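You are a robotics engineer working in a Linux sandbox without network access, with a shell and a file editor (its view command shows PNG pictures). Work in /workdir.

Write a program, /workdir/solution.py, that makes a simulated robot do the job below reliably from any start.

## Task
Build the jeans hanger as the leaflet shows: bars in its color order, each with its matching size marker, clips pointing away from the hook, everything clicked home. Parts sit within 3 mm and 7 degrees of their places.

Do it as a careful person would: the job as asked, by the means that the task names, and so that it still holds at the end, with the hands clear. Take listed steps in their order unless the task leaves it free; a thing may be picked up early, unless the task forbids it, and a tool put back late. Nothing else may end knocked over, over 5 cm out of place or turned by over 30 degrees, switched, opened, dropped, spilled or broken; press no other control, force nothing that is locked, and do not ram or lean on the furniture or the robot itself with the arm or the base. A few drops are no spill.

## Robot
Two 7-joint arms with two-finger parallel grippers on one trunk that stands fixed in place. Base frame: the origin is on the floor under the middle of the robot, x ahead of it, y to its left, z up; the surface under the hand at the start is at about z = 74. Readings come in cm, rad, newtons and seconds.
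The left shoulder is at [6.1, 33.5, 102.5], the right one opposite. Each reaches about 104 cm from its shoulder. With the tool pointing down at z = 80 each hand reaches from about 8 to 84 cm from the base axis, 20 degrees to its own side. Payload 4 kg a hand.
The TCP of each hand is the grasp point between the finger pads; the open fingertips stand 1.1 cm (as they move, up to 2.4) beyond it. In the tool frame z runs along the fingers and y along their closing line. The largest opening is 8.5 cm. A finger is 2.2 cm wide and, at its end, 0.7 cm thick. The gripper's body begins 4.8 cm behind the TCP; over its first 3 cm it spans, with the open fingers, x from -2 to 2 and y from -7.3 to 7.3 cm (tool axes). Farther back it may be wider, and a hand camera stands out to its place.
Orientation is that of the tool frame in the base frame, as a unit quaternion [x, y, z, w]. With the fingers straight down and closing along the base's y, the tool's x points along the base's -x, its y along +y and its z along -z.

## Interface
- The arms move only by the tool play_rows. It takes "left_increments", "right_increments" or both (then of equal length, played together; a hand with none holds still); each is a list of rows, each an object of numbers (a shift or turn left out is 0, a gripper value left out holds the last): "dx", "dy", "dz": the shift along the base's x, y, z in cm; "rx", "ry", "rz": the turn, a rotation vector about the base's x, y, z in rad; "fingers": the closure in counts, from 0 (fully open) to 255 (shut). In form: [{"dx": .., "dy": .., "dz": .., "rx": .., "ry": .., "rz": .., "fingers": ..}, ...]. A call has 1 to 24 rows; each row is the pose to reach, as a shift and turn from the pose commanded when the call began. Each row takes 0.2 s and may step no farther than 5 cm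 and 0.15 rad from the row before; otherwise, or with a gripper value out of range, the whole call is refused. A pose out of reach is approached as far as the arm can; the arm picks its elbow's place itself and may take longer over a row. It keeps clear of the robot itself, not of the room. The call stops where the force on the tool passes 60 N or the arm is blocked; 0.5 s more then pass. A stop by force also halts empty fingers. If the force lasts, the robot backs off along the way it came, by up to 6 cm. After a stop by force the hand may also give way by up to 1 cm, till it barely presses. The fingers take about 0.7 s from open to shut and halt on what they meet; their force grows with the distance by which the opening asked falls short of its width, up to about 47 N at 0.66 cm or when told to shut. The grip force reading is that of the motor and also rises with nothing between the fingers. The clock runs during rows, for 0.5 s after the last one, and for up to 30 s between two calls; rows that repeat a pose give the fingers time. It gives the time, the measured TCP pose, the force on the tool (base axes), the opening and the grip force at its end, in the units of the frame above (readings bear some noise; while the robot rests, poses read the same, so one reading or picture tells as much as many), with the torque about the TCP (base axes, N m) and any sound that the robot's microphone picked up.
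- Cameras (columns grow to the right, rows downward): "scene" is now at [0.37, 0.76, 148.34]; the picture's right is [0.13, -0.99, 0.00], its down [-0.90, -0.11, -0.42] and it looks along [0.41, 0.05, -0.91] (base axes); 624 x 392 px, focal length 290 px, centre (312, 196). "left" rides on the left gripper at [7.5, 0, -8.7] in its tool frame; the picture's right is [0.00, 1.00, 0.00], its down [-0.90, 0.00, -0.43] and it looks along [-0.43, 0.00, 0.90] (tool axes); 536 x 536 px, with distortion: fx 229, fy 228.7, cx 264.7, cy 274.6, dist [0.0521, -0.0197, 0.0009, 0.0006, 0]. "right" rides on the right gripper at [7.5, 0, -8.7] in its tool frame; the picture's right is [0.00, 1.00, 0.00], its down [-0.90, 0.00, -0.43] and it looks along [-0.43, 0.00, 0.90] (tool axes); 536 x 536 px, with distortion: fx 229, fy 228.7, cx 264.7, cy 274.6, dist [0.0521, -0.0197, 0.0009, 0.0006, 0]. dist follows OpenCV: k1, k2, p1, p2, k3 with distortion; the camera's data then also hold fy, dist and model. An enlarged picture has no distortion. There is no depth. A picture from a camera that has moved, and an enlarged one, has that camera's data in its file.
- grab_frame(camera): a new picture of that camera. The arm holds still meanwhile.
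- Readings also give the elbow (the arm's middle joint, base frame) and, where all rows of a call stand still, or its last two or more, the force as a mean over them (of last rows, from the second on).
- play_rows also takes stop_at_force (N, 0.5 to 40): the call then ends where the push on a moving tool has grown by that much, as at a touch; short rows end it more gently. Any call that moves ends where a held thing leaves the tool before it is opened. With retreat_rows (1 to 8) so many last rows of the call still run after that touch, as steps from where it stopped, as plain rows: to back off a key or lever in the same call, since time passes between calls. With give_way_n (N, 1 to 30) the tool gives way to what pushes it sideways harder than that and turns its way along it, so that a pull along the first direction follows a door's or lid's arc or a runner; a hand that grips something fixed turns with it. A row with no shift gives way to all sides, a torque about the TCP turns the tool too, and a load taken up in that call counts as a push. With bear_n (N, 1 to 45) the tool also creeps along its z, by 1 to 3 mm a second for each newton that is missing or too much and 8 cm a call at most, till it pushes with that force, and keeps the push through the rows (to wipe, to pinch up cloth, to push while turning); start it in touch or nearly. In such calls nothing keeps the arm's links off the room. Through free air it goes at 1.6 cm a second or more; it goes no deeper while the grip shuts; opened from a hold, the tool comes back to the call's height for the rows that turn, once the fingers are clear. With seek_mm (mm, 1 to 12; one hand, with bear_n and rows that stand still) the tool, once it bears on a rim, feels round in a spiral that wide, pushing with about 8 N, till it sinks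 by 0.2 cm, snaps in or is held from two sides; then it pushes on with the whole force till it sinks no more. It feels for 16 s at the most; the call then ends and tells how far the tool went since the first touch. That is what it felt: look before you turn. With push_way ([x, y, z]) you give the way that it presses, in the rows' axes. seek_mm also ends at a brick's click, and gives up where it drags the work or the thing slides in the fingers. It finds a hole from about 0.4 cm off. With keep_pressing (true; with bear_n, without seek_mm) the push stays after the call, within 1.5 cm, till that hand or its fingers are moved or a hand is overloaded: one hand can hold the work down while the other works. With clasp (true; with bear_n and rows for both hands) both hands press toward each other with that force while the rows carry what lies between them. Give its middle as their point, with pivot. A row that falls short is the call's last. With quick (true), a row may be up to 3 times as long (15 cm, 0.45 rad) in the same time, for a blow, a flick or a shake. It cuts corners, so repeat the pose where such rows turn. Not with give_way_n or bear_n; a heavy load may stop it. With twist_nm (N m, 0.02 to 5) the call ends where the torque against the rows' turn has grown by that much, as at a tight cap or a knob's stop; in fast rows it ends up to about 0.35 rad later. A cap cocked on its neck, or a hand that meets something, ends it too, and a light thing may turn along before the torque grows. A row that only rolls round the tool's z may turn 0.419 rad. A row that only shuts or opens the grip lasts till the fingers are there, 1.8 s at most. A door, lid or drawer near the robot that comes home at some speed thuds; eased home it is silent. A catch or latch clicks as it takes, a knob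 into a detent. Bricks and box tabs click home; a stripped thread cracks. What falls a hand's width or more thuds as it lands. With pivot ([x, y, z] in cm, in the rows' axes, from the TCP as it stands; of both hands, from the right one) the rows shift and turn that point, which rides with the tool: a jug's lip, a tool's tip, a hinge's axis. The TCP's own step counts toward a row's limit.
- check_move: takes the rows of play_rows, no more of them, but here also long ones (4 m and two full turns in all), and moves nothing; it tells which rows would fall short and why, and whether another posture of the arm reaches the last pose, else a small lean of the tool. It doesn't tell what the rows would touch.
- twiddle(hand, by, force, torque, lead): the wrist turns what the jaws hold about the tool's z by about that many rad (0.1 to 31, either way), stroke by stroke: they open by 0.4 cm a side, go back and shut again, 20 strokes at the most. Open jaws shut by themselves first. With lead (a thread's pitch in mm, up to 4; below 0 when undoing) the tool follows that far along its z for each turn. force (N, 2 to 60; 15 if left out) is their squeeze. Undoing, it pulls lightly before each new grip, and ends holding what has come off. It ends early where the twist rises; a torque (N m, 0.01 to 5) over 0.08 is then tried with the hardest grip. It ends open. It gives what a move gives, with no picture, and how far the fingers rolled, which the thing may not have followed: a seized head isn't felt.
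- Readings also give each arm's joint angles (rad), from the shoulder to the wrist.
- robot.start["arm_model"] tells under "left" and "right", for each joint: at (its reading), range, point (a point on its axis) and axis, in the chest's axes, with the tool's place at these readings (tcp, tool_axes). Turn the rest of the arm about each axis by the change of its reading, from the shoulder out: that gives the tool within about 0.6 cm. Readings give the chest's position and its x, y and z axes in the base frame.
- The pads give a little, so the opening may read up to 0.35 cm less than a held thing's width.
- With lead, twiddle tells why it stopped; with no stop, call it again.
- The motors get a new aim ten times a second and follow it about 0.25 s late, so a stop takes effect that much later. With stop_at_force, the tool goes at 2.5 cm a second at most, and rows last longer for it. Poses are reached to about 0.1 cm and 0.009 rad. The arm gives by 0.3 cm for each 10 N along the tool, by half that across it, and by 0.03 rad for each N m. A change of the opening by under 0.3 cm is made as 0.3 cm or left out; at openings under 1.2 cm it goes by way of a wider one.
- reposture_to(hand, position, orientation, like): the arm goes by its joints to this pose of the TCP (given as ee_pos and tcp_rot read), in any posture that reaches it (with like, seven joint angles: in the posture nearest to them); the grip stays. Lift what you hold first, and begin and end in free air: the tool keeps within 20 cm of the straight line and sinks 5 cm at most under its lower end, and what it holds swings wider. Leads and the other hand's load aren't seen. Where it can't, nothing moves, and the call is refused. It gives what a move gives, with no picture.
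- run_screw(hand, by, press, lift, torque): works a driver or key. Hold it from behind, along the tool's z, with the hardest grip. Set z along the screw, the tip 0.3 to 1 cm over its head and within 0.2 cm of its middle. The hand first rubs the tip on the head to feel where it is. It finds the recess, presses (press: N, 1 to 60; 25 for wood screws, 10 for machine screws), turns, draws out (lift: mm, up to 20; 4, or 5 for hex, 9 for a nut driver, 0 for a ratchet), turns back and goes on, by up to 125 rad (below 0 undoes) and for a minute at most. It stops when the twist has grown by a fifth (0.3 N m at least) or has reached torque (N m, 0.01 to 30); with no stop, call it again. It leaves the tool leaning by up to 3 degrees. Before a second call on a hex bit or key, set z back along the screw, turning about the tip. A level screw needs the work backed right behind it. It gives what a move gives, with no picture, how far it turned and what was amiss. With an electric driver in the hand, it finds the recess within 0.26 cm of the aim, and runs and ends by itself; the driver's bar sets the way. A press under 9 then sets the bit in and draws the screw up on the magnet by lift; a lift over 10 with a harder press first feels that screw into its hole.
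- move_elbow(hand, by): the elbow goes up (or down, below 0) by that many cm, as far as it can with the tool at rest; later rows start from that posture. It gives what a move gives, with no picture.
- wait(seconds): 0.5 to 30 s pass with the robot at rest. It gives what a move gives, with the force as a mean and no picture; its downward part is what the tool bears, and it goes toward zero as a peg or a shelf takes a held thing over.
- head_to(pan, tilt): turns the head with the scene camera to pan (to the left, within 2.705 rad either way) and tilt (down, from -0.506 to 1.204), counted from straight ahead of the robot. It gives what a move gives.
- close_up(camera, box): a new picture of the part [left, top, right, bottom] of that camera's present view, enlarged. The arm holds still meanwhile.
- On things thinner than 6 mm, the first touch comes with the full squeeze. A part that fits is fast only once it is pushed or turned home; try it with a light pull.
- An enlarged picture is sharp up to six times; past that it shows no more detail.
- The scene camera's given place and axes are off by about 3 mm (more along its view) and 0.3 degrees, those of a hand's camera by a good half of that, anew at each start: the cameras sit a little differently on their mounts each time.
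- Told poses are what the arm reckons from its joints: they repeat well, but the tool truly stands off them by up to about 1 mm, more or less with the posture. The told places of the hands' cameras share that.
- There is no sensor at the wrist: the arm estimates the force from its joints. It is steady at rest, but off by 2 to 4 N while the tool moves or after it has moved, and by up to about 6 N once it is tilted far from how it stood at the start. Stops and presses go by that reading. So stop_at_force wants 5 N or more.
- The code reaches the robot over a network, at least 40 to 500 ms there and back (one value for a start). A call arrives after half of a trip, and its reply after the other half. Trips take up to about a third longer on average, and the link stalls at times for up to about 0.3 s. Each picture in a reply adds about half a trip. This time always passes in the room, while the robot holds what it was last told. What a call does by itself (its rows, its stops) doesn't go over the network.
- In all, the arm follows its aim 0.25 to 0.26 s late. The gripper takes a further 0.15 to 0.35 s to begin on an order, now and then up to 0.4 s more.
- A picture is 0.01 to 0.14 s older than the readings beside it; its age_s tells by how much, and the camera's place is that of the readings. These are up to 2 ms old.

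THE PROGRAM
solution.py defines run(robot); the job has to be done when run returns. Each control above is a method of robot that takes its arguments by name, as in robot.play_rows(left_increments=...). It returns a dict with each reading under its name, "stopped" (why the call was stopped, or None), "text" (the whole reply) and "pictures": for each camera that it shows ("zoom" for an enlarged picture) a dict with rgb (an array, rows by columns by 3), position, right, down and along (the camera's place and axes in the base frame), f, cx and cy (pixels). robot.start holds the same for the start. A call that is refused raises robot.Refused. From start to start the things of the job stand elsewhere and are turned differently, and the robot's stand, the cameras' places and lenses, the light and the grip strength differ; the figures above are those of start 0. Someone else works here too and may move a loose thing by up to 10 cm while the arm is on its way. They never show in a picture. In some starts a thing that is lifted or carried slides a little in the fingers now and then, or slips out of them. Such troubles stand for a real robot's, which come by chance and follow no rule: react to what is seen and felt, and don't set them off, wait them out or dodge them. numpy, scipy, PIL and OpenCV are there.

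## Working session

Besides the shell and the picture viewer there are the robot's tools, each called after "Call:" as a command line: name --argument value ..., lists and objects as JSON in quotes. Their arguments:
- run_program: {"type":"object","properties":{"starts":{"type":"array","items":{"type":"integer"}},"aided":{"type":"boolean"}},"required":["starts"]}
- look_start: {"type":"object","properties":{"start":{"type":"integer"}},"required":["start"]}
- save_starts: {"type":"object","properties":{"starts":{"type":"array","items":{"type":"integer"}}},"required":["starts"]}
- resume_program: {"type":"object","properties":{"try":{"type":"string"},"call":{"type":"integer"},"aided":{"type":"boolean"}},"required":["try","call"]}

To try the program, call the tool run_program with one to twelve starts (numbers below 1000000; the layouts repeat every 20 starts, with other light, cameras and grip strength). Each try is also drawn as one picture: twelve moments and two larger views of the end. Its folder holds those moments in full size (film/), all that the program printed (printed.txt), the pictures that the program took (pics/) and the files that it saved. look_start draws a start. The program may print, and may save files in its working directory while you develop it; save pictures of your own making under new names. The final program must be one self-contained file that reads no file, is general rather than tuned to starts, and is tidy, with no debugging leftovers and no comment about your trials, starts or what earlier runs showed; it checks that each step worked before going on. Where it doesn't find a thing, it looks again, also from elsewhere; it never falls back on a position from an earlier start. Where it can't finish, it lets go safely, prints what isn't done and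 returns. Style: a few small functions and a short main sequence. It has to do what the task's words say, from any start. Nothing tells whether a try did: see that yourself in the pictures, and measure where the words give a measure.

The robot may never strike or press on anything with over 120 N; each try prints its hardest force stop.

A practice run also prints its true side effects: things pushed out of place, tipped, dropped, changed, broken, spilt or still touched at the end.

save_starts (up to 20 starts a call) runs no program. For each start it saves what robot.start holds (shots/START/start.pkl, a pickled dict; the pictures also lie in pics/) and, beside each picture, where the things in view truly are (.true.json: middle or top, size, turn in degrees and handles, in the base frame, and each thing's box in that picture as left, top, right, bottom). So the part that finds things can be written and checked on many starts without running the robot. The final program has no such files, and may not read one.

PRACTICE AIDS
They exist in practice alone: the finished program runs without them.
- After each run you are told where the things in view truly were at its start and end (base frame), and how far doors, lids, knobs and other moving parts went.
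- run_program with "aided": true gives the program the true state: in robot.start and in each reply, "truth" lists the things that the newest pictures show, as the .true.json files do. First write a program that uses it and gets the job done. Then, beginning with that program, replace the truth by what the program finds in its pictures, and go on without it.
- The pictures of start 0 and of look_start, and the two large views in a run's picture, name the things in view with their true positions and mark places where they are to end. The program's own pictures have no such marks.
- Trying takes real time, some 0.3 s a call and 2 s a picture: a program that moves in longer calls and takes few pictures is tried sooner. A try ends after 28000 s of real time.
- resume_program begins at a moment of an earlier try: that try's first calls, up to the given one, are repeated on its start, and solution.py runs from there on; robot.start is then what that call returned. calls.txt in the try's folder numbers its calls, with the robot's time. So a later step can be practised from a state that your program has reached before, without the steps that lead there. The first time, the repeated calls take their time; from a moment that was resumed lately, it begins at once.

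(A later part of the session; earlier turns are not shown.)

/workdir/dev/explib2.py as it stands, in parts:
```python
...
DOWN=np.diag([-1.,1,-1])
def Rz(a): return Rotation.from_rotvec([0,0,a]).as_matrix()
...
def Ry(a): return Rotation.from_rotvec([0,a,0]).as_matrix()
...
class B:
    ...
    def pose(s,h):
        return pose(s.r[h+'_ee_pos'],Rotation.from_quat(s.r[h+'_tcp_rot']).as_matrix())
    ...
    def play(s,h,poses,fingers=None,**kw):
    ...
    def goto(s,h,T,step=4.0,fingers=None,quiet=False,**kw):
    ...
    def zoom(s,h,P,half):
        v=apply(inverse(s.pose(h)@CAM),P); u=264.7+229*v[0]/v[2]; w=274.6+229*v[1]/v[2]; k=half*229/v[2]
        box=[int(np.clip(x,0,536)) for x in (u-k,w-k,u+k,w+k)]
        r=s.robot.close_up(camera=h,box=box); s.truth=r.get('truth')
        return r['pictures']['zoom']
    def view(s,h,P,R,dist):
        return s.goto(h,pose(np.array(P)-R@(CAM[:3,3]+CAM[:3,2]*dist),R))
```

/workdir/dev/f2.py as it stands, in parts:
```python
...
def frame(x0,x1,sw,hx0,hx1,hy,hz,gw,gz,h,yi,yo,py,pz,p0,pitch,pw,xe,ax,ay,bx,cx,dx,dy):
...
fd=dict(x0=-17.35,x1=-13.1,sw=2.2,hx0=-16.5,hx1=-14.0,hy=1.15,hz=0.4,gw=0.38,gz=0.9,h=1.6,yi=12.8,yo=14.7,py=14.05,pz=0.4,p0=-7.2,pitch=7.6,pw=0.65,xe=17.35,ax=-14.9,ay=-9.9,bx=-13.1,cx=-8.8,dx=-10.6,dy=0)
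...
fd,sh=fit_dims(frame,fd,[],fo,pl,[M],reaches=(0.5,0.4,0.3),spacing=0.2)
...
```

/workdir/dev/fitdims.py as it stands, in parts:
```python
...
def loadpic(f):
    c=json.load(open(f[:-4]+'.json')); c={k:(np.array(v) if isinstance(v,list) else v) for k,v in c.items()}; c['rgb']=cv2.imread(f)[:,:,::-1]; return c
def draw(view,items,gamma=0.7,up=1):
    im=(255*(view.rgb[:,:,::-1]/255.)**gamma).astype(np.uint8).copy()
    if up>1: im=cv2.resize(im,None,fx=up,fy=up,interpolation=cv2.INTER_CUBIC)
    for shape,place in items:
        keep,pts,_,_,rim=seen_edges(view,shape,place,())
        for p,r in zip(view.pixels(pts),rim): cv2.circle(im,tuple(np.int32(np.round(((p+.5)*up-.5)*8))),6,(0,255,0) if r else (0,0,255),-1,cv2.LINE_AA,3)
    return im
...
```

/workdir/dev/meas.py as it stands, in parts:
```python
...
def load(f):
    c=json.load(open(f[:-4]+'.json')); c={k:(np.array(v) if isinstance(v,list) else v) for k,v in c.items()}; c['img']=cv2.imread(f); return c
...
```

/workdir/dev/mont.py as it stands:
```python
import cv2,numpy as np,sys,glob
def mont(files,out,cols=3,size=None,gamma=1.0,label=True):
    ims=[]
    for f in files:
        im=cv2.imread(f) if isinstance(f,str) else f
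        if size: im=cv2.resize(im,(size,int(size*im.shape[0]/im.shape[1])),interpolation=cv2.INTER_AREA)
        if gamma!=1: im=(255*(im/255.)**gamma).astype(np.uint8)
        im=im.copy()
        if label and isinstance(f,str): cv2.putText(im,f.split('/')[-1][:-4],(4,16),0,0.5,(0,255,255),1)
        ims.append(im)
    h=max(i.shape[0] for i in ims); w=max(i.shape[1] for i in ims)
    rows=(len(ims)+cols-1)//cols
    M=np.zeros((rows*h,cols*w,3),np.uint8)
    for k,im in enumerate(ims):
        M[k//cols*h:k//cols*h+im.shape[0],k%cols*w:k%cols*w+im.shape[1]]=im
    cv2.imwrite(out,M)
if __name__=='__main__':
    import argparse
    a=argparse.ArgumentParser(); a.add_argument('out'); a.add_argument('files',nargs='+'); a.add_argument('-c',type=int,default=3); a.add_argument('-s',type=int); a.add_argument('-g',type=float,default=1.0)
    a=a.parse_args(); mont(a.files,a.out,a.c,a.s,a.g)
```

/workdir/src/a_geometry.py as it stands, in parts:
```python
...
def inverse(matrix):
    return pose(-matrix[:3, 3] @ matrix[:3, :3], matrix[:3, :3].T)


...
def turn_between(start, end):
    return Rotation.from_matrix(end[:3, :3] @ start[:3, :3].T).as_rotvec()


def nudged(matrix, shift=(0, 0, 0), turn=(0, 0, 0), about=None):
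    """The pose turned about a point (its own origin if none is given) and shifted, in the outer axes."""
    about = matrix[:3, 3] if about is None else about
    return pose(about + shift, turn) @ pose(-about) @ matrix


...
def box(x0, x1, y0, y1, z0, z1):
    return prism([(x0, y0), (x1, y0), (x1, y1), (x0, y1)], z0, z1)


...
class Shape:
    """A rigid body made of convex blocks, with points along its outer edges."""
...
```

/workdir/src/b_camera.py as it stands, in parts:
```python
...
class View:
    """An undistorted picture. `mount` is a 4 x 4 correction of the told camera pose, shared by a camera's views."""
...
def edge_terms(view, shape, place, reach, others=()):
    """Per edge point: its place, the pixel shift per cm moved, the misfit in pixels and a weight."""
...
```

View /tmp/a.png

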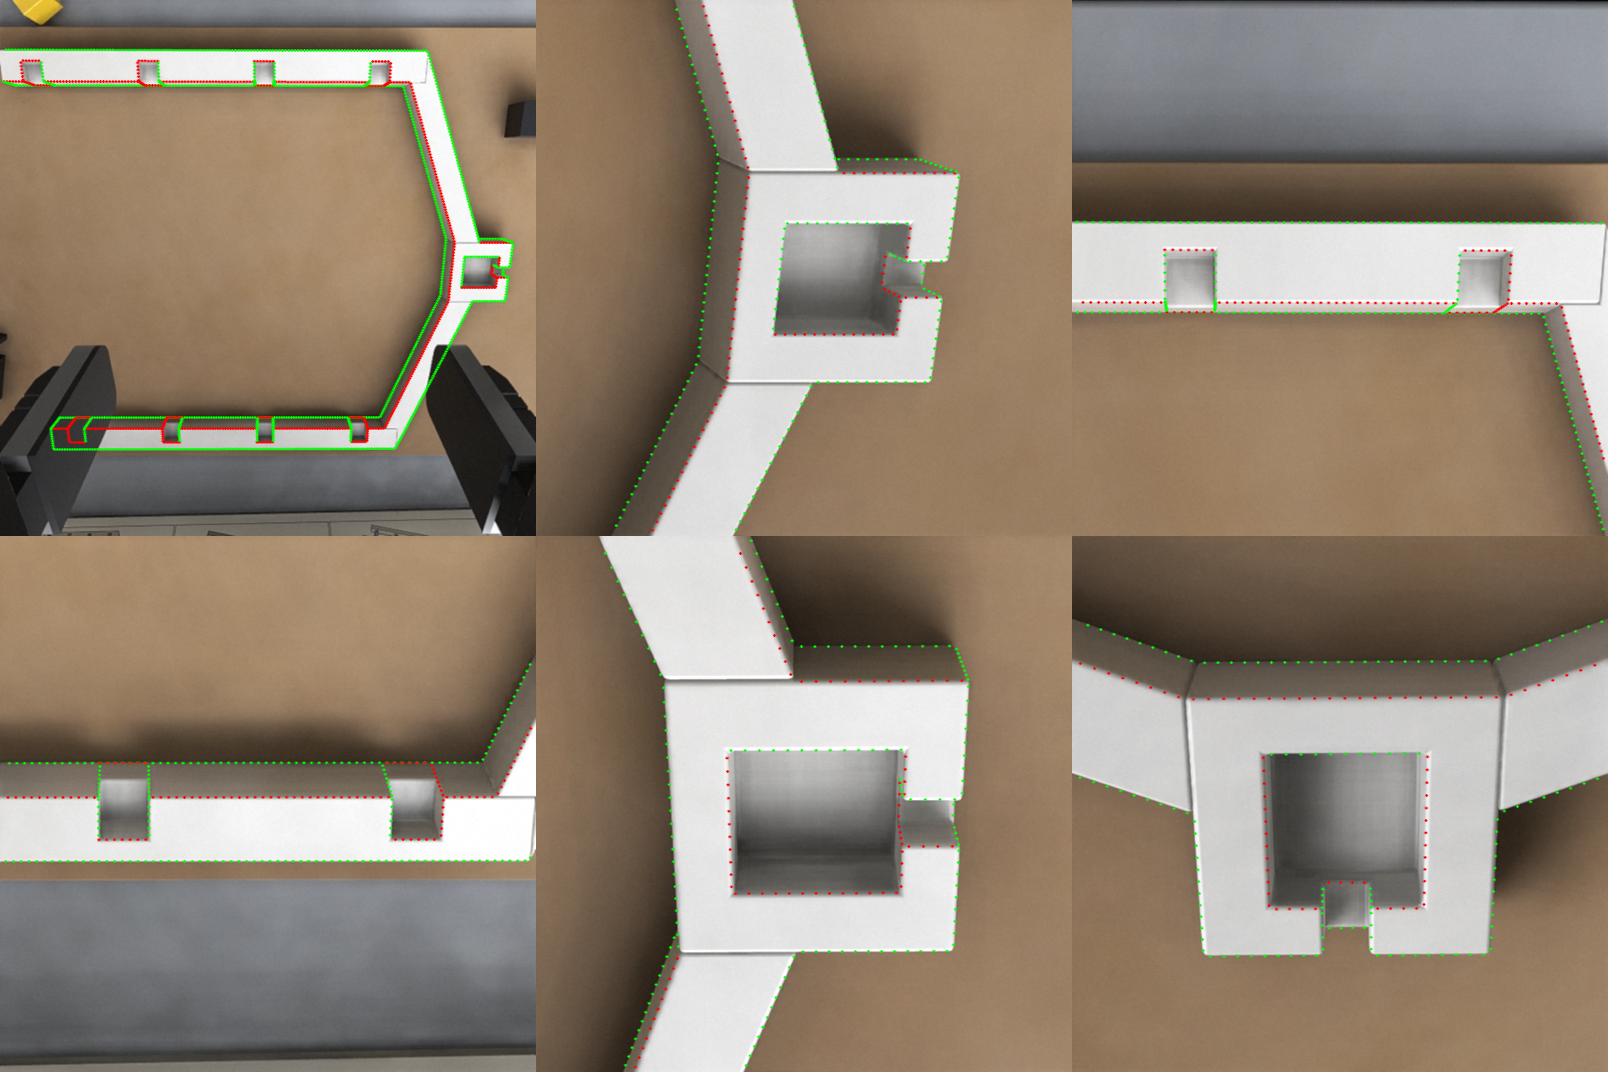

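View /tmp/b.png

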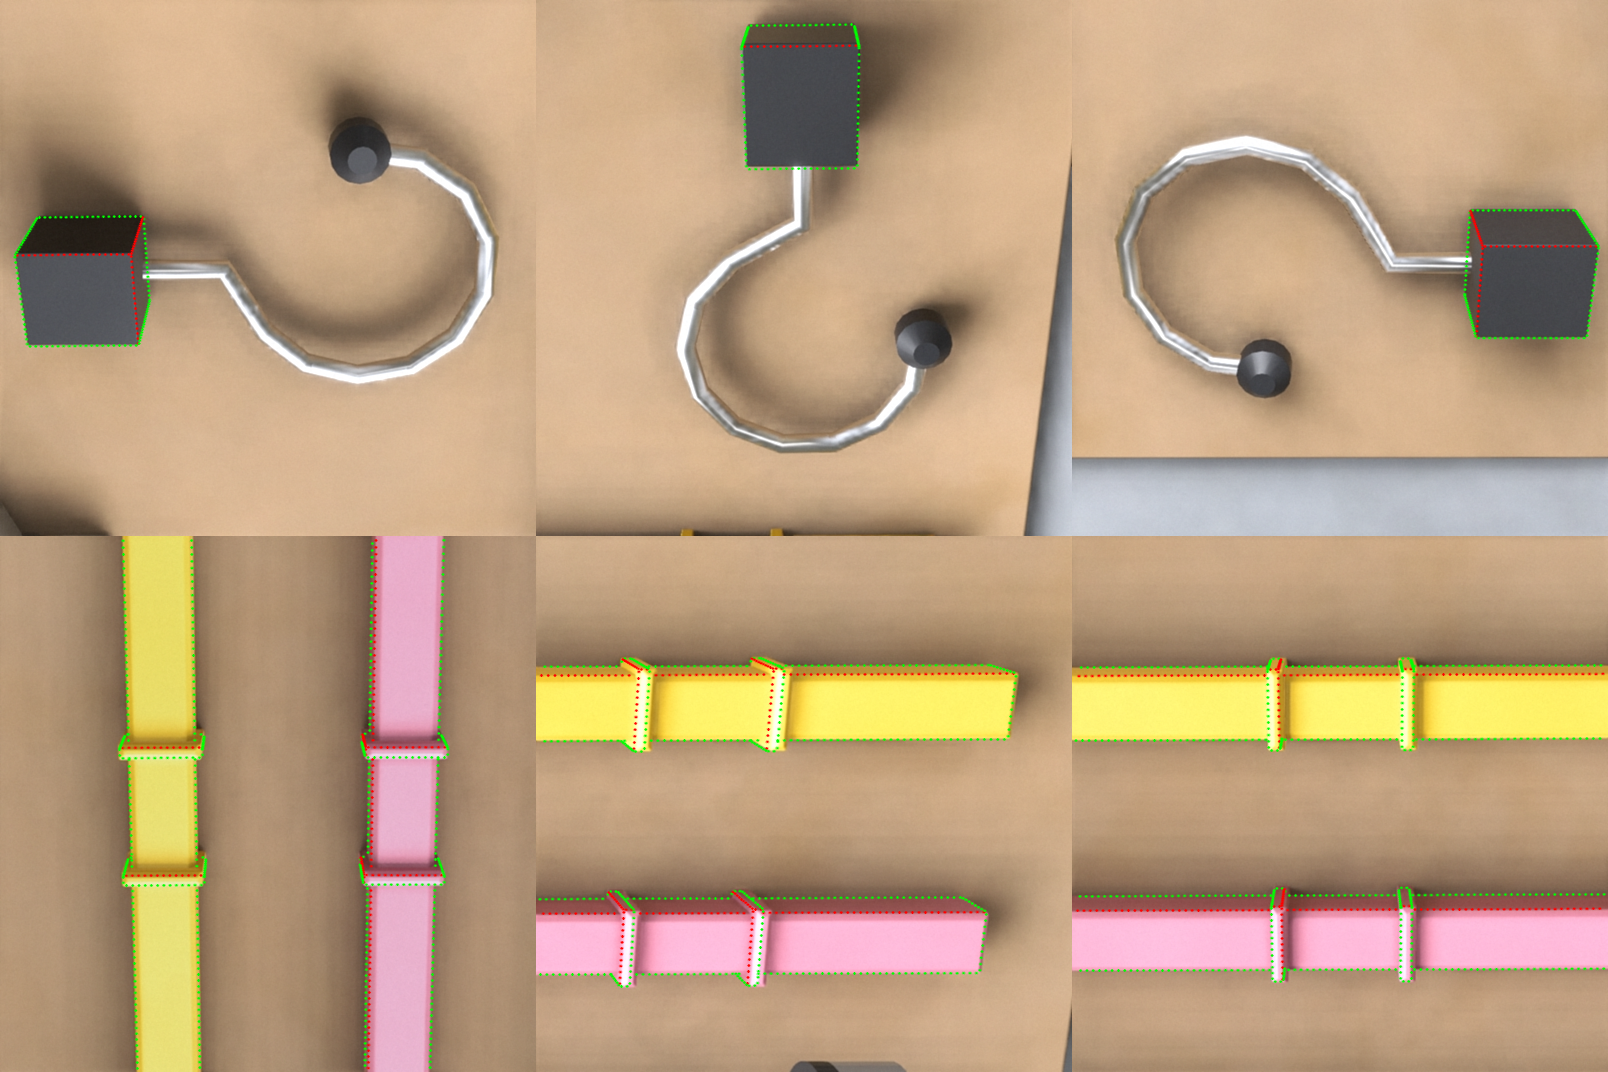

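```bash
cd /workdir/dev; cat > f3.py <<'E'
exec(open('/workdir/dev/fitdims.py').read())
from mont import mont
d='/workdir/runs/006_start0/pics/'
F=sorted(glob.glob(d+'*zoom.png'))[-4:]; M=pose([-0.024,-0.209,0.465],[0,0.001,0])
V=[View(loadpic(f),M) for f in F]
T=[pose(p,Rotation.from_rotvec(w).as_matrix()@Rotation.from_rotvec([0,0,3.14]).as_matrix()@np.diag([-1.,1,-1])) for p,w in [([43.94,6.02,80.04],[0,-0.006,0.004]),([43.96,6.03,80.04],[-0.002,0.004,0.004]),([43.96,6.02,80.05],[-0.002,0.004,0.004]),([43.96,6.02,80.05],[-0.002,0.004,0.004])]]
def tip(g): return np.sqrt(5.75**2-(g/2-0.57)**2)-3.32
ims=[]
for v,t,g in zip(V,T,(8.53,5.83,2.51,0)):
    print((inverse(t)@v.told))
    sh=Shape([box(-1.1,1.1,g/2,g/2+0.75,tip(g)-3.75,tip(g)),box(-1.1,1.1,-g/2-0.75,-g/2,tip(g)-3.75,tip(g))],0.1,0)
    ims.append(draw(v,[(sh,t)],0.5))
mont(ims,'/tmp/a.png',2)
import pickle
for s in range(0,20,3):
    d=pickle.load(open(f'/workdir/shots/{s}/start.pkl','rb'))
    for h in ('left','right'):
        t=pose(d[h+'_ee_pos'],Rotation.from_quat(d[h+'_tcp_rot']).as_matrix()); p=d['pictures'][h]; m=inverse(t)@View(p,np.eye(4)).told
        print(s,h,m[:3,3],m[:3,2],m[:3,0],p['f'],p['cx'],p['cy'],p['dist'],p['rgb'].shape,d['pictures']['scene']['f'],d['pictures']['scene']['position'])
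E
python3 f3.py
```

```text
[[-0.001 -0.902 -0.431  7.483]
 [ 1.    -0.    -0.001 -0.022]
 [ 0.001 -0.431  0.902 -8.815]
 [ 0.     0.     0.     1.   ]]
[[-0.    -0.903 -0.43   7.435]
 [ 1.     0.    -0.001  0.006]
 [ 0.001 -0.43   0.903 -8.82 ]
 [ 0.     0.     0.     1.   ]]
[[-0.    -0.903 -0.43   7.435]
 [ 1.     0.    -0.001 -0.004]
 [ 0.001 -0.43   0.903 -8.81 ]
 [ 0.     0.     0.     1.   ]]
[[-0.    -0.903 -0.43   7.435]
 [ 1.     0.    -0.001 -0.004]
 [ 0.001 -0.43   0.903 -8.81 ]
 [ 0.     0.     0.     1.   ]]
0 left [ 7.6  -0.01 -8.83] [-0.431  0.001  0.903] [ 0.001  1.    -0.001] 229.0 264.7 274.6 [ 0.052 -0.02   0.001  0.001  0.   ] (536, 536, 3) 289.8 [  0.37   0.76 148.34]
0 right [ 7.512  0.015 -8.775] [-0.43   0.     0.903] [-0.  1. -0.] 229.0 264.7 274.6 [ 0.052 -0.02   0.001  0.001  0.   ] (536, 536, 3) 289.8 [  0.37   0.76 148.34]
3 left [ 7.44 -0.04 -8.82] [-0.431  0.     0.902] [0.001 1.    0.   ] 229.0 264.7 274.6 [ 0.052 -0.02   0.001  0.001  0.   ] (536, 536, 3) 299.3 [ -0.19   1.41 147.99]
3 right [ 7.512 -0.03  -8.795] [-0.43   0.     0.903] [ 0.001  1.    -0.   ] 229.0 264.7 274.6 [ 0.052 -0.02   0.001  0.001  0.   ] (536, 536, 3) 299.3 [ -0.19   1.41 147.99]
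6 left [ 7.44  0.06 -8.8 ] [-0.431 -0.     0.902] [0.    1.    0.001] 229.0 264.7 274.6 [ 0.052 -0.02   0.001  0.001  0.   ] (536, 536, 3) 255.9 [  1.3   -0.04 149.18]
6 right [ 7.502 -0.01  -8.815] [-0.431 -0.001  0.903] [-0.001  1.     0.001] 229.0 264.7 274.6 [ 0.052 -0.02   0.001  0.001  0.   ] (536, 536, 3) 255.9 [  1.3   -0.04 149.18]
9 left [ 7.518 -0.06  -8.785] [-0.43   0.001  0.903] [ 0.001  1.    -0.001] 229.0 264.7 274.6 [ 0.052 -0.02   0.001  0.001  0.   ] (536, 536, 3) 239.2 [  1.01   0.39 148.88]
9 right [ 7.503 -0.005 -8.755] [-0.429  0.002  0.903] [ 0.002  1.    -0.001] 229.0 264.7 274.6 [ 0.052 -0.02   0.001  0.001  0.   ] (536, 536, 3) 239.2 [  1.01   0.39 148.88]
12 left [ 7.502 -0.02  -8.815] [-0.429 -0.001  0.903] [0.    1.    0.001] 229.0 264.7 274.6 [ 0.052 -0.02   0.001  0.001  0.   ] (536, 536, 3) 259.6 [  0.65   1.7  148.76]
12 right [ 7.51 -0.03 -8.76] [-0.43  -0.001  0.903] [0.001 1.    0.001] 229.0 264.7 274.6 [ 0.052 -0.02   0.001  0.001  0.   ] (536, 536, 3) 259.6 [  0.65   1.7  148.76]
15 left [ 7.49  0.04 -8.81] [-0.431 -0.     0.902] [-0.002  1.    -0.001] 229.0 264.7 274.6 [ 0.052 -0.02   0.001  0.001  0.   ] (536, 536, 3) 317.3 [  1.39   0.31 149.3 ]
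15 right [ 7.473 -0.02  -8.775] [-0.43  -0.     0.903] [-0.004  1.    -0.001] 229.0 264.7 274.6 [ 0.052 -0.02   0.001  0.001  0.   ] (536, 536, 3) 317.3 [  1.39   0.31 149.3 ]
18 left [ 7.5    0.103 -8.83 ] [-0.431  0.     0.902] [ 0.  1. -0.] 229.0 264.7 274.6 [ 0.052 -0.02   0.001  0.001  0.   ] (536, 536, 3) 238.0 [  0.83   2.03 149.01]
18 right [ 7.5  -0.02 -8.78] [-0.431  0.001  0.903] [ 0.     1.    -0.001] 229.0 264.7 274.6 [ 0.052 -0.02   0.001  0.001  0.   ] (536, 536, 3) 238.0 [  0.83   2.03 149.01]
```

View /tmp/a.png

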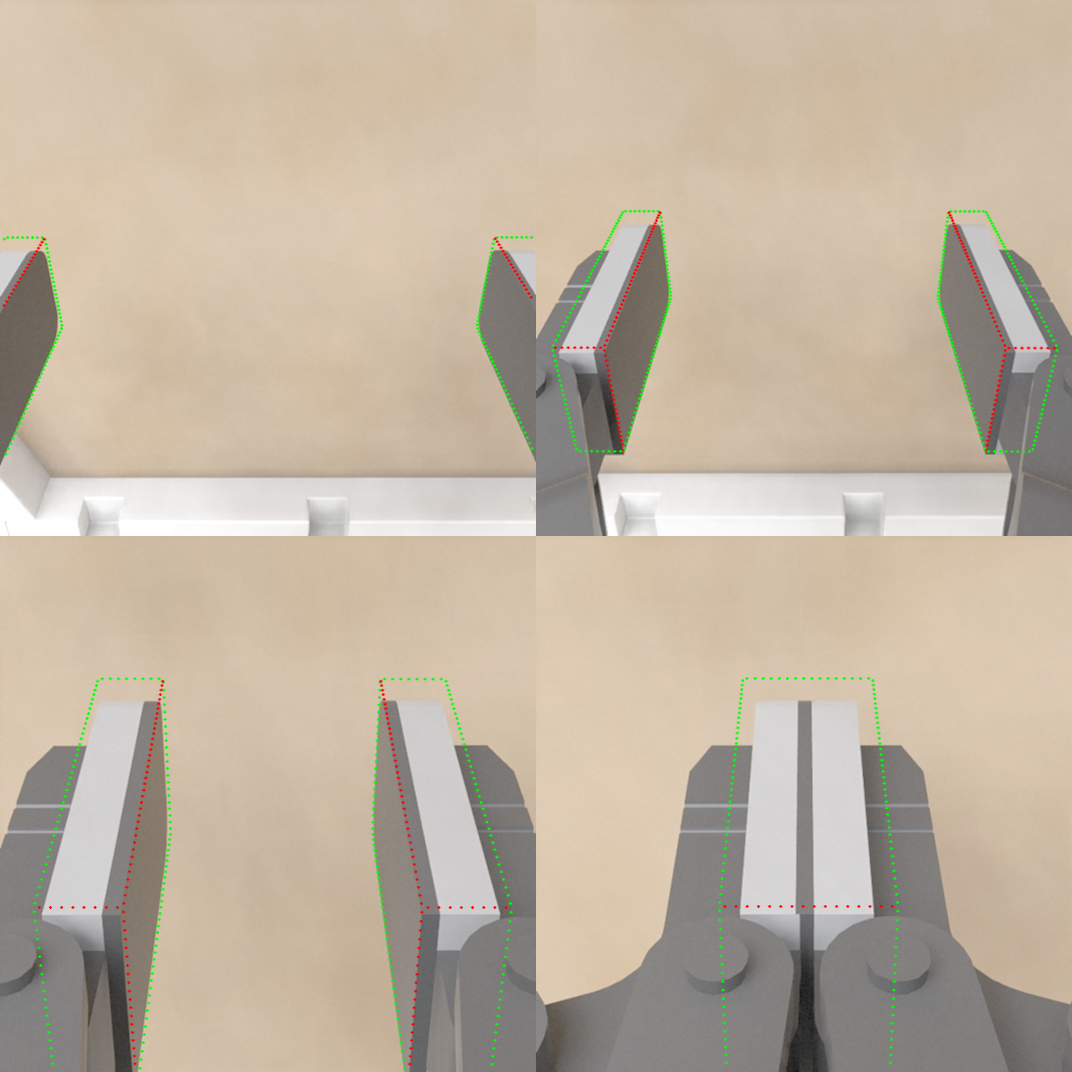

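```bash
cd /workdir; cat > dev/e4.py <<'E'
def run(robot):
    b=B(robot); h='left'; log=[]
    b.goto('right',pose([35,-40,105],DOWN))
    T=pose([45.5,19.6,81],Rz(3.14)@DOWN); b.goto(h,T)
    rng=np.random.default_rng(0)
    for k in range(20):
        if k<10: T=nudged(T,[0.03,0.0,0]); b.play(h,[T])
        else: b.play(h,[nudged(T,rng.normal(0,0.5,3),rng.normal(0,0.02,3)),T])
        P=b.pose(h); pic=b.zoom(h,[45.1,19.6,76],3.2); b.r=robot.wait(seconds=0.5); P2=b.pose(h)
        log.append((T,P,P2,b.r[h+'_joint angles']))
        print(k,T[:3,3],P[:3,3],P2[:3,3],(inverse(P2)@View(pic,np.eye(4)).told)[:3,3],turn_between(T,P2))
    import pickle; pickle.dump(log,open('log.pkl','wb'))
    b.goto(h,pose([45,19.6,90],Rz(3.14)@DOWN))
    # low views
    R=Rz(1.57)@Ry(-0.55)@DOWN
    b.view(h,[34.5,35,75.3],R,21); b.zoom(h,[34.5,35,75.3],4.2); b.zoom(h,[32,35,75.3],2.2); b.zoom(h,[36.7,35,75.3],2.2)
    b.view(h,[34.5,24,75.3],R,21); b.zoom(h,[34.5,23,75.3],3);b.zoom(h,[34,27,75.3],5)
    R=Ry(-0.55)@DOWN
    b.goto(h,pose([36,24,92],DOWN))
    b.view(h,[34.5,25,75.3],R,21); b.zoom(h,[34.5,26,75.3],6)
    b.view(h,[58,8,75.3],R,21); b.zoom(h,[58,11.5,75.3],3); b.zoom(h,[58,4,75.3],3)
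    b.goto(h,pose([45,20,92],Rz(1.57)@DOWN))
    R=Rz(3.14)@Ry(-0.5)@DOWN
    b.view(h,[33,8,75.3],R,21); b.zoom(h,[32,11.5,75.3],3); b.zoom(h,[32,4,75.3],3)
E
cat src/a_geometry.py src/b_camera.py dev/explib2.py dev/e4.py > solution.py
```

```text
(no output)
```

Call:
run_program --starts '[0]' --aided true

```text
start 0: the program ran to its end; ended at 87 s after 80 calls; force stops 0; side effects: none; picture: runs/007_start0/film.png
truly, at the start (base frame, cm): hanger frame middle [45.1, 4.4, 75.4], turned -90.0 degrees; hanger hook middle [34.5, 26.1, 75.7], turned -90.0 degrees; pink hanger bar middle [45.1, 39.5, 75.3], turned -90.0 degrees; teal hanger bar middle [45.1, 48.5, 75.3], turned -90.0 degrees; yellow hanger bar middle [45.1, 35.0, 75.3], turned -90.0 degrees; purple hanger bar middle [45.1, 44.0, 75.3], turned -90.0 degrees; hanger clip middle [38.8, -21.4, 75.8], turned -84.0 degrees; hanger clip middle [44.7, -21.4, 75.8], turned -98.0 degrees; hanger clip middle [53.0, -18.0, 75.6], turned -13.0 degrees; hanger clip middle [63.7, -24.9, 75.3], turned 38.0 degrees; hanger clip middle [38.4, -30.4, 75.8], turned -98.0 degrees; hanger clip middle [47.6, -29.7, 75.6], turned 92.0 degrees; hanger clip middle [51.1, -37.6, 75.0], turned 153.0 degrees; hanger clip middle [59.9, -31.7, 75.6], turned 3.0 degrees; pink size marker middle [30.2, -17.4, 75.7], turned -37.0 degrees; teal size marker middle [34.4, -37.6, 75.0], turned -18.0 degrees
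truly, at the end (base frame, cm): hanger frame middle [45.1, 4.4, 75.4], turned -90.0 degrees; hanger hook middle [34.5, 26.1, 75.7], turned -90.0 degrees; pink hanger bar middle [45.1, 39.5, 75.3], turned -90.0 degrees; teal hanger bar middle [45.1, 48.5, 75.3], turned -90.0 degrees; yellow hanger bar middle [45.1, 35.0, 75.3], turned -90.0 degrees; purple hanger bar middle [45.1, 44.0, 75.3], turned -90.0 degrees; hanger clip middle [38.8, -21.4, 75.8], turned -84.0 degrees; hanger clip middle [44.7, -21.4, 75.8], turned -98.0 degrees; hanger clip middle [53.0, -18.0, 75.6], turned -13.0 degrees; hanger clip middle [63.7, -24.9, 75.3], turned 38.0 degrees; hanger clip middle [38.4, -30.4, 75.8], turned -98.0 degrees; hanger clip middle [47.6, -29.7, 75.6], turned 92.0 degrees; hanger clip middle [51.1, -37.6, 75.0], turned 153.0 degrees; hanger clip middle [59.9, -31.7, 75.6], turned 3.0 degrees; pink size marker middle [30.2, -17.4, 75.7], turned -37.0 degrees; teal size marker middle [34.4, -37.6, 75.0], turned -18.0 degrees
9.56 81.01] [ 7.46 -0.02 -8.76] [0.    0.    0.002]
7 [45.74 19.6  81.  ] [45.73 19.56 81.01] [45.73 19.56 81.01] [ 7.46 -0.02 -8.77] [0.    0.    0.002]
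8 [45.77 19.6  81.  ] [45.73 19.56 81.01] [45.73 19.56 81.01] [ 7.46 -0.02 -8.77] [0.    0.    0.002]
9 [45.8 19.6 81. ] [45.73 19.56 81.01] [45.73 19.56 81.01] [ 7.47 -0.02 -8.77] [0.    0.    0.002]
10 [45.8 19.6 81. ] [45.84 19.56 81.04] [45.83 19.57 81.04] [ 7.43 -0.02 -8.79] [0.    0.    0.002]
11 [45.8 19.6 81. ] [45.84 19.54 81.  ] [45.83 19.55 80.99] [ 7.43  -0.018 -8.79 ] [ 0.002 -0.     0.002]
12 [45.8 19.6 81. ] [45.74 19.56 81.  ] [45.79 19.6  80.98] [ 7.435 -0.027 -8.78 ] [-0.002 -0.004 -0.004]
13 [45.8 19.6 81. ] [45.83 19.55 80.97] [45.85 19.59 80.98] [ 7.425  0.036 -8.81 ] [-0.004 -0.004 -0.002]
14 [45.8 19.6 81. ] [45.82 19.63 81.04] [45.83 19.63 81.02] [ 7.415  0.003 -8.85 ] [-0.002 -0.004 -0.   ]
15 [45.8 19.6 81. ] [45.79 19.53 81.01] [45.81 19.57 81.01] [ 7.445 -0.01  -8.82 ] [-0.004  0.004 -0.   ]
16 [45.8 19.6 81. ] [45.76 19.59 80.99] [45.77 19.61 81.01] [ 7.455  0.01  -8.76 ] [-0.004 -0.004 -0.   ]
17 [45.8 19.6 81. ] [45.71 19.58 80.99] [45.73 19.58 80.99] [ 7.43   0.035 -8.85 ] [-0.004  0.     0.002]
18 [45.8 19.6 81. ] [45.8  19.64 81.01] [45.8  19.64 81.01] [ 7.425  0.001 -8.83 ] [-0.004 -0.004 -0.   ]
19 [45.8 19.6 81. ] [45.83 19.59 81.01] [45.82 19.61 81.03] [ 7.432  0.005 -8.825] [0.004 0.002 0.002]
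 62.8 left [44.99 19.58 90.03] err [-0.01 -0.02  0.03] [ 0.004 -0.     0.002] F [1.1, -0.3, 0.4] M [0.01, 0.19, -0.08] gap 8.53 0.0 []
 66.0 left [34.43 28.31 83.28] err [-0.065 -0.024  0.032] [-0.002 -0.001  0.   ] F [2.2, 0.3, 0.4] M [0.0, 0.35, 0.01] gap 8.53 0.1 []
 69.3 left [34.52 17.37 83.23] err [ 0.025  0.036 -0.018] [-0.001 -0.001 -0.001] F [1.5, 1.4, 1.2] M [-0.33, 0.28, 0.08] gap 8.53 0.1 []
 74.1 left [35.94 24.01 91.93] err [-0.06  0.01 -0.07] [ 0.    -0.002  0.002] F [-0.2, -0.1, 1.0] M [0.06, 0.05, -0.09] gap 8.53 0.1 []
 76.1 left [31.68 24.52 87.37] err [ 3.846 -0.48   4.122] [-0.003  0.257  0.003] F [2.0, 0.3, 1.8] M [0.08, 0.52, -0.05] gap 8.53 0.0 []
 78.9 left [51.33  7.96 83.25] err [-0.004 -0.04   0.002] [ 0.001  0.003 -0.004] F [-0.7, 1.1, 0.0] M [-0.07, 0.04, -0.13] gap 8.53 0.1 []
 83.0 left [44.99 20.02 91.99] err [-0.01  0.02 -0.01] [-0.004  0.001 -0.005] F [0.1, -0.1, -0.6] M [-0.07, 0.01, -0.09] gap 8.53 0.1 []
 86.2 left [39.19  7.95 83.46] err [-0.07  -0.04  -0.111] [-0.002  0.005  0.002] F [2.8, 0.0, 2.0] M [-0.11, 0.17, -0.09] gap 8.53 0.0 []
```

```bash
cd /workdir; cut -c1-220 runs/007_start0/printed.txt; ls runs/007_start0/; cd dev; cat > f4.py <<'E'
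exec(open('/workdir/dev/f2.py').read().split('fo=[')[0].replace('006_start0','007_start0'))
import pickle
log=pickle.load(open(d+'../log.pkl','rb'))
fd.update({'x1': -13.15,  'pz': 0.7, 'p0': -7.15, 'pitch': 7.5,'gz':0.8,'ay':-10.13,'cx':-9.15,'dx':-10.9})
M[:]=pose([-0.024,-0.209,0.465],[0,0.001,0])
import io,contextlib
for k in range(20):
    pl=[pose([45.07,4.39,74.65],R(-90))]
    sh=Shape(frame(**fd),0.1)
    for reach in (0.3,0.2,0.1,0.06,0.06):
        pts,sl,off,w,keep=edge_terms(V[k],sh,pl[0],reach)
        x=np.linalg.solve(sl.T@(sl*w[:,None]),sl.T@(w*off)); pl[0]=nudged(pl[0],x)
    T,P,P2,q=log[k]
    print(k,'frame by cam pose',pl[0][:3,3],' cam in tool',(inverse(P2)@V[k].told)[:3,3],'cam',V[k].told[:3,3])
from mont import mont
mont(F[20:],'/tmp/a.png',3)
E
python3 f4.py
```

```text
 1.6 right [ 34.94 -40.08 104.96] err [-0.06 -0.08 -0.04] [ 0.002 -0.004  0.002] F [1.5, 0.8, 1.8] M [-0.13, 0.2, 0.01] gap 8.53 0.0 []
 7.0 left [45.43 19.57 80.97] err [-0.07 -0.03 -0.03] [0.002 0.002 0.004] F [-0.3, -0.1, 0.8] M [-0.09, 0.05, -0.05] gap 8.53 0.1 []
0 [45.53 19.6  81.  ] [45.55 19.57 81.01] [45.54 19.57 81.  ] [ 7.43  0.   -8.8 ] [0.    0.    0.002]
1 [45.56 19.6  81.  ] [45.54 19.57 81.  ] [45.54 19.57 81.  ] [ 7.43  0.   -8.8 ] [0.    0.    0.002]
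2 [45.59 19.6  81.  ] [45.54 19.57 81.  ] [45.54 19.57 81.  ] [ 7.43  0.   -8.8 ] [0.    0.    0.002]
3 [45.62 19.6  81.  ] [45.65 19.6  81.03] [45.64 19.6  81.03] [ 7.44  0.02 -8.77] [0.    0.    0.002]
4 [45.65 19.6  81.  ] [45.64 19.6  81.03] [45.64 19.6  81.03] [ 7.44  0.02 -8.78] [0.    0.    0.002]
5 [45.68 19.6  81.  ] [45.64 19.6  81.03] [45.64 19.6  81.03] [ 7.44  0.02 -8.78] [0.    0.    0.002]
6 [45.71 19.6  81.  ] [45.75 19.56 81.02] [45.74 19.56 81.01] [ 7.46 -0.02 -8.76] [0.    0.    0.002]
7 [45.74 19.6  81.  ] [45.73 19.56 81.01] [45.73 19.56 81.01] [ 7.46 -0.02 -8.77] [0.    0.    0.002]
8 [45.77 19.6  81.  ] [45.73 19.56 81.01] [45.73 19.56 81.01] [ 7.46 -0.02 -8.77] [0.    0.    0.002]
9 [45.8 19.6 81. ] [45.73 19.56 81.01] [45.73 19.56 81.01] [ 7.47 -0.02 -8.77] [0.    0.    0.002]
10 [45.8 19.6 81. ] [45.84 19.56 81.04] [45.83 19.57 81.04] [ 7.43 -0.02 -8.79] [0.    0.    0.002]
11 [45.8 19.6 81. ] [45.84 19.54 81.  ] [45.83 19.55 80.99] [ 7.43  -0.018 -8.79 ] [ 0.002 -0.     0.002]
12 [45.8 19.6 81. ] [45.74 19.56 81.  ] [45.79 19.6  80.98] [ 7.435 -0.027 -8.78 ] [-0.002 -0.004 -0.004]
13 [45.8 19.6 81. ] [45.83 19.55 80.97] [45.85 19.59 80.98] [ 7.425  0.036 -8.81 ] [-0.004 -0.004 -0.002]
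14 [45.8 19.6 81. ] [45.82 19.63 81.04] [45.83 19.63 81.02] [ 7.415  0.003 -8.85 ] [-0.002 -0.004 -0.   ]
15 [45.8 19.6 81. ] [45.79 19.53 81.01] [45.81 19.57 81.01] [ 7.445 -0.01  -8.82 ] [-0.004  0.004 -0.   ]
16 [45.8 19.6 81. ] [45.76 19.59 80.99] [45.77 19.61 81.01] [ 7.455  0.01  -8.76 ] [-0.004 -0.004 -0.   ]
17 [45.8 19.6 81. ] [45.71 19.58 80.99] [45.73 19.58 80.99] [ 7.43   0.035 -8.85 ] [-0.004  0.     0.002]
18 [45.8 19.6 81. ] [45.8  19.64 81.01] [45.8  19.64 81.01] [ 7.425  0.001 -8.83 ] [-0.004 -0.004 -0.   ]
19 [45.8 19.6 81. ] [45.83 19.59 81.01] [45.82 19.61 81.03] [ 7.432  0.005 -8.825] [0.004 0.002 0.002]
 62.8 left [44.99 19.58 90.03] err [-0.01 -0.02  0.03] [ 0.004 -0.     0.002] F [1.1, -0.3, 0.4] M [0.01, 0.19, -0.08] gap 8.53 0.0 []
 66.0 left [34.43 28.31 83.28] err [-0.065 -0.024  0.032] [-0.002 -0.001  0.   ] F [2.2, 0.3, 0.4] M [0.0, 0.35, 0.01] gap 8.53 0.1 []
 69.3 left [34.52 17.37 83.23] err [ 0.025  0.036 -0.018] [-0.001 -0.001 -0.001] F [1.5, 1.4, 1.2] M [-0.33, 0.28, 0.08] gap 8.53 0.1 []
 74.1 left [35.94 24.01 91.93] err [-0.06  0.01 -0.07] [ 0.    -0.002  0.002] F [-0.2, -0.1, 1.0] M [0.06, 0.05, -0.09] gap 8.53 0.1 []
 76.1 left [31.68 24.52 87.37] err [ 3.846 -0.48   4.122] [-0.003  0.257  0.003] F [2.0, 0.3, 1.8] M [0.08, 0.52, -0.05] gap 8.53 0.0 []
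 78.9 left [51.33  7.96 83.25] err [-0.004 -0.04   0.002] [ 0.001  0.003 -0.004] F [-0.7, 1.1, 0.0] M [-0.07, 0.04, -0.13] gap 8.53 0.1 []
 83.0 left [44.99 20.02 91.99] err [-0.01  0.02 -0.01] [-0.004  0.001 -0.005] F [0.1, -0.1, -0.6] M [-0.07, 0.01, -0.09] gap 8.53 0.1 []
 86.2 left [39.19  7.95 83.46] err [-0.07  -0.04  -0.111] [-0.002  0.005  0.002] F [2.8, 0.0, 2.0] M [-0.11, 0.17, -0.09] gap 8.53 0.0 []
calls.txt
film
film.png
log.pkl
pics
printed.txt
solution.py
0 frame by cam pose [44.968  4.393 74.549]  cam in tool [ 7.43  0.   -8.8 ] cam [52.97 19.57 89.8 ]
1 frame by cam pose [44.969  4.394 74.544]  cam in tool [ 7.43  0.   -8.8 ] cam [52.97 19.57 89.8 ]
2 frame by cam pose [44.969  4.395 74.541]  cam in tool [ 7.43  0.   -8.8 ] cam [52.97 19.57 89.8 ]
3 frame by cam pose [44.984  4.395 74.541]  cam in tool [ 7.44  0.02 -8.77] cam [53.08 19.58 89.8 ]
4 frame by cam pose [44.988  4.395 74.551]  cam in tool [ 7.44  0.02 -8.78] cam [53.08 19.58 89.81]
5 frame by cam pose [44.987  4.395 74.55 ]  cam in tool [ 7.44  0.02 -8.78] cam [53.08 19.58 89.81]
6 frame by cam pose [45.004  4.383 74.51 ]  cam in tool [ 7.46 -0.02 -8.76] cam [53.2  19.58 89.77]
7 frame by cam pose [44.997  4.385 74.512]  cam in tool [ 7.46 -0.02 -8.77] cam [53.19 19.58 89.78]
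8 frame by cam pose [44.997  4.384 74.511]  cam in tool [ 7.46 -0.02 -8.77] cam [53.19 19.58 89.78]
9 frame by cam pose [45.006  4.385 74.511]  cam in tool [ 7.47 -0.02 -8.77] cam [53.2  19.58 89.78]
10 frame by cam pose [44.971  4.389 74.544]  cam in tool [ 7.43 -0.02 -8.79] cam [53.26 19.59 89.83]
11 frame by cam pose [44.973  4.381 74.547]  cam in tool [ 7.43  -0.018 -8.79 ] cam [53.26 19.55 89.78]
12 frame by cam pose [44.979  4.383 74.545]  cam in tool [ 7.435 -0.027 -8.78 ] cam [53.19 19.6  89.79]
13 frame by cam pose [44.977  4.382 74.542]  cam in tool [ 7.425  0.036 -8.81 ] cam [53.24 19.56 89.82]
14 frame by cam pose [44.986  4.397 74.559]  cam in tool [ 7.415  0.003 -8.85 ] cam [53.21 19.63 89.9 ]
15 frame by cam pose [44.978  4.399 74.528]  cam in tool [ 7.445 -0.01  -8.82 ] cam [53.29 19.6  89.8 ]
16 frame by cam pose [44.994  4.371 74.53 ]  cam in tool [ 7.455  0.01  -8.76 ] cam [53.19 19.62 89.8 ]
17 frame by cam pose [44.99   4.379 74.559]  cam in tool [ 7.43   0.035 -8.85 ] cam [53.16 19.58 89.84]
18 frame by cam pose [44.982  4.4   74.551]  cam in tool [ 7.425  0.001 -8.83 ] cam [53.19 19.66 89.87]
19 frame by cam pose [44.99   4.382 74.548]  cam in tool [ 7.432  0.005 -8.825] cam [53.27 19.57 89.84]
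```

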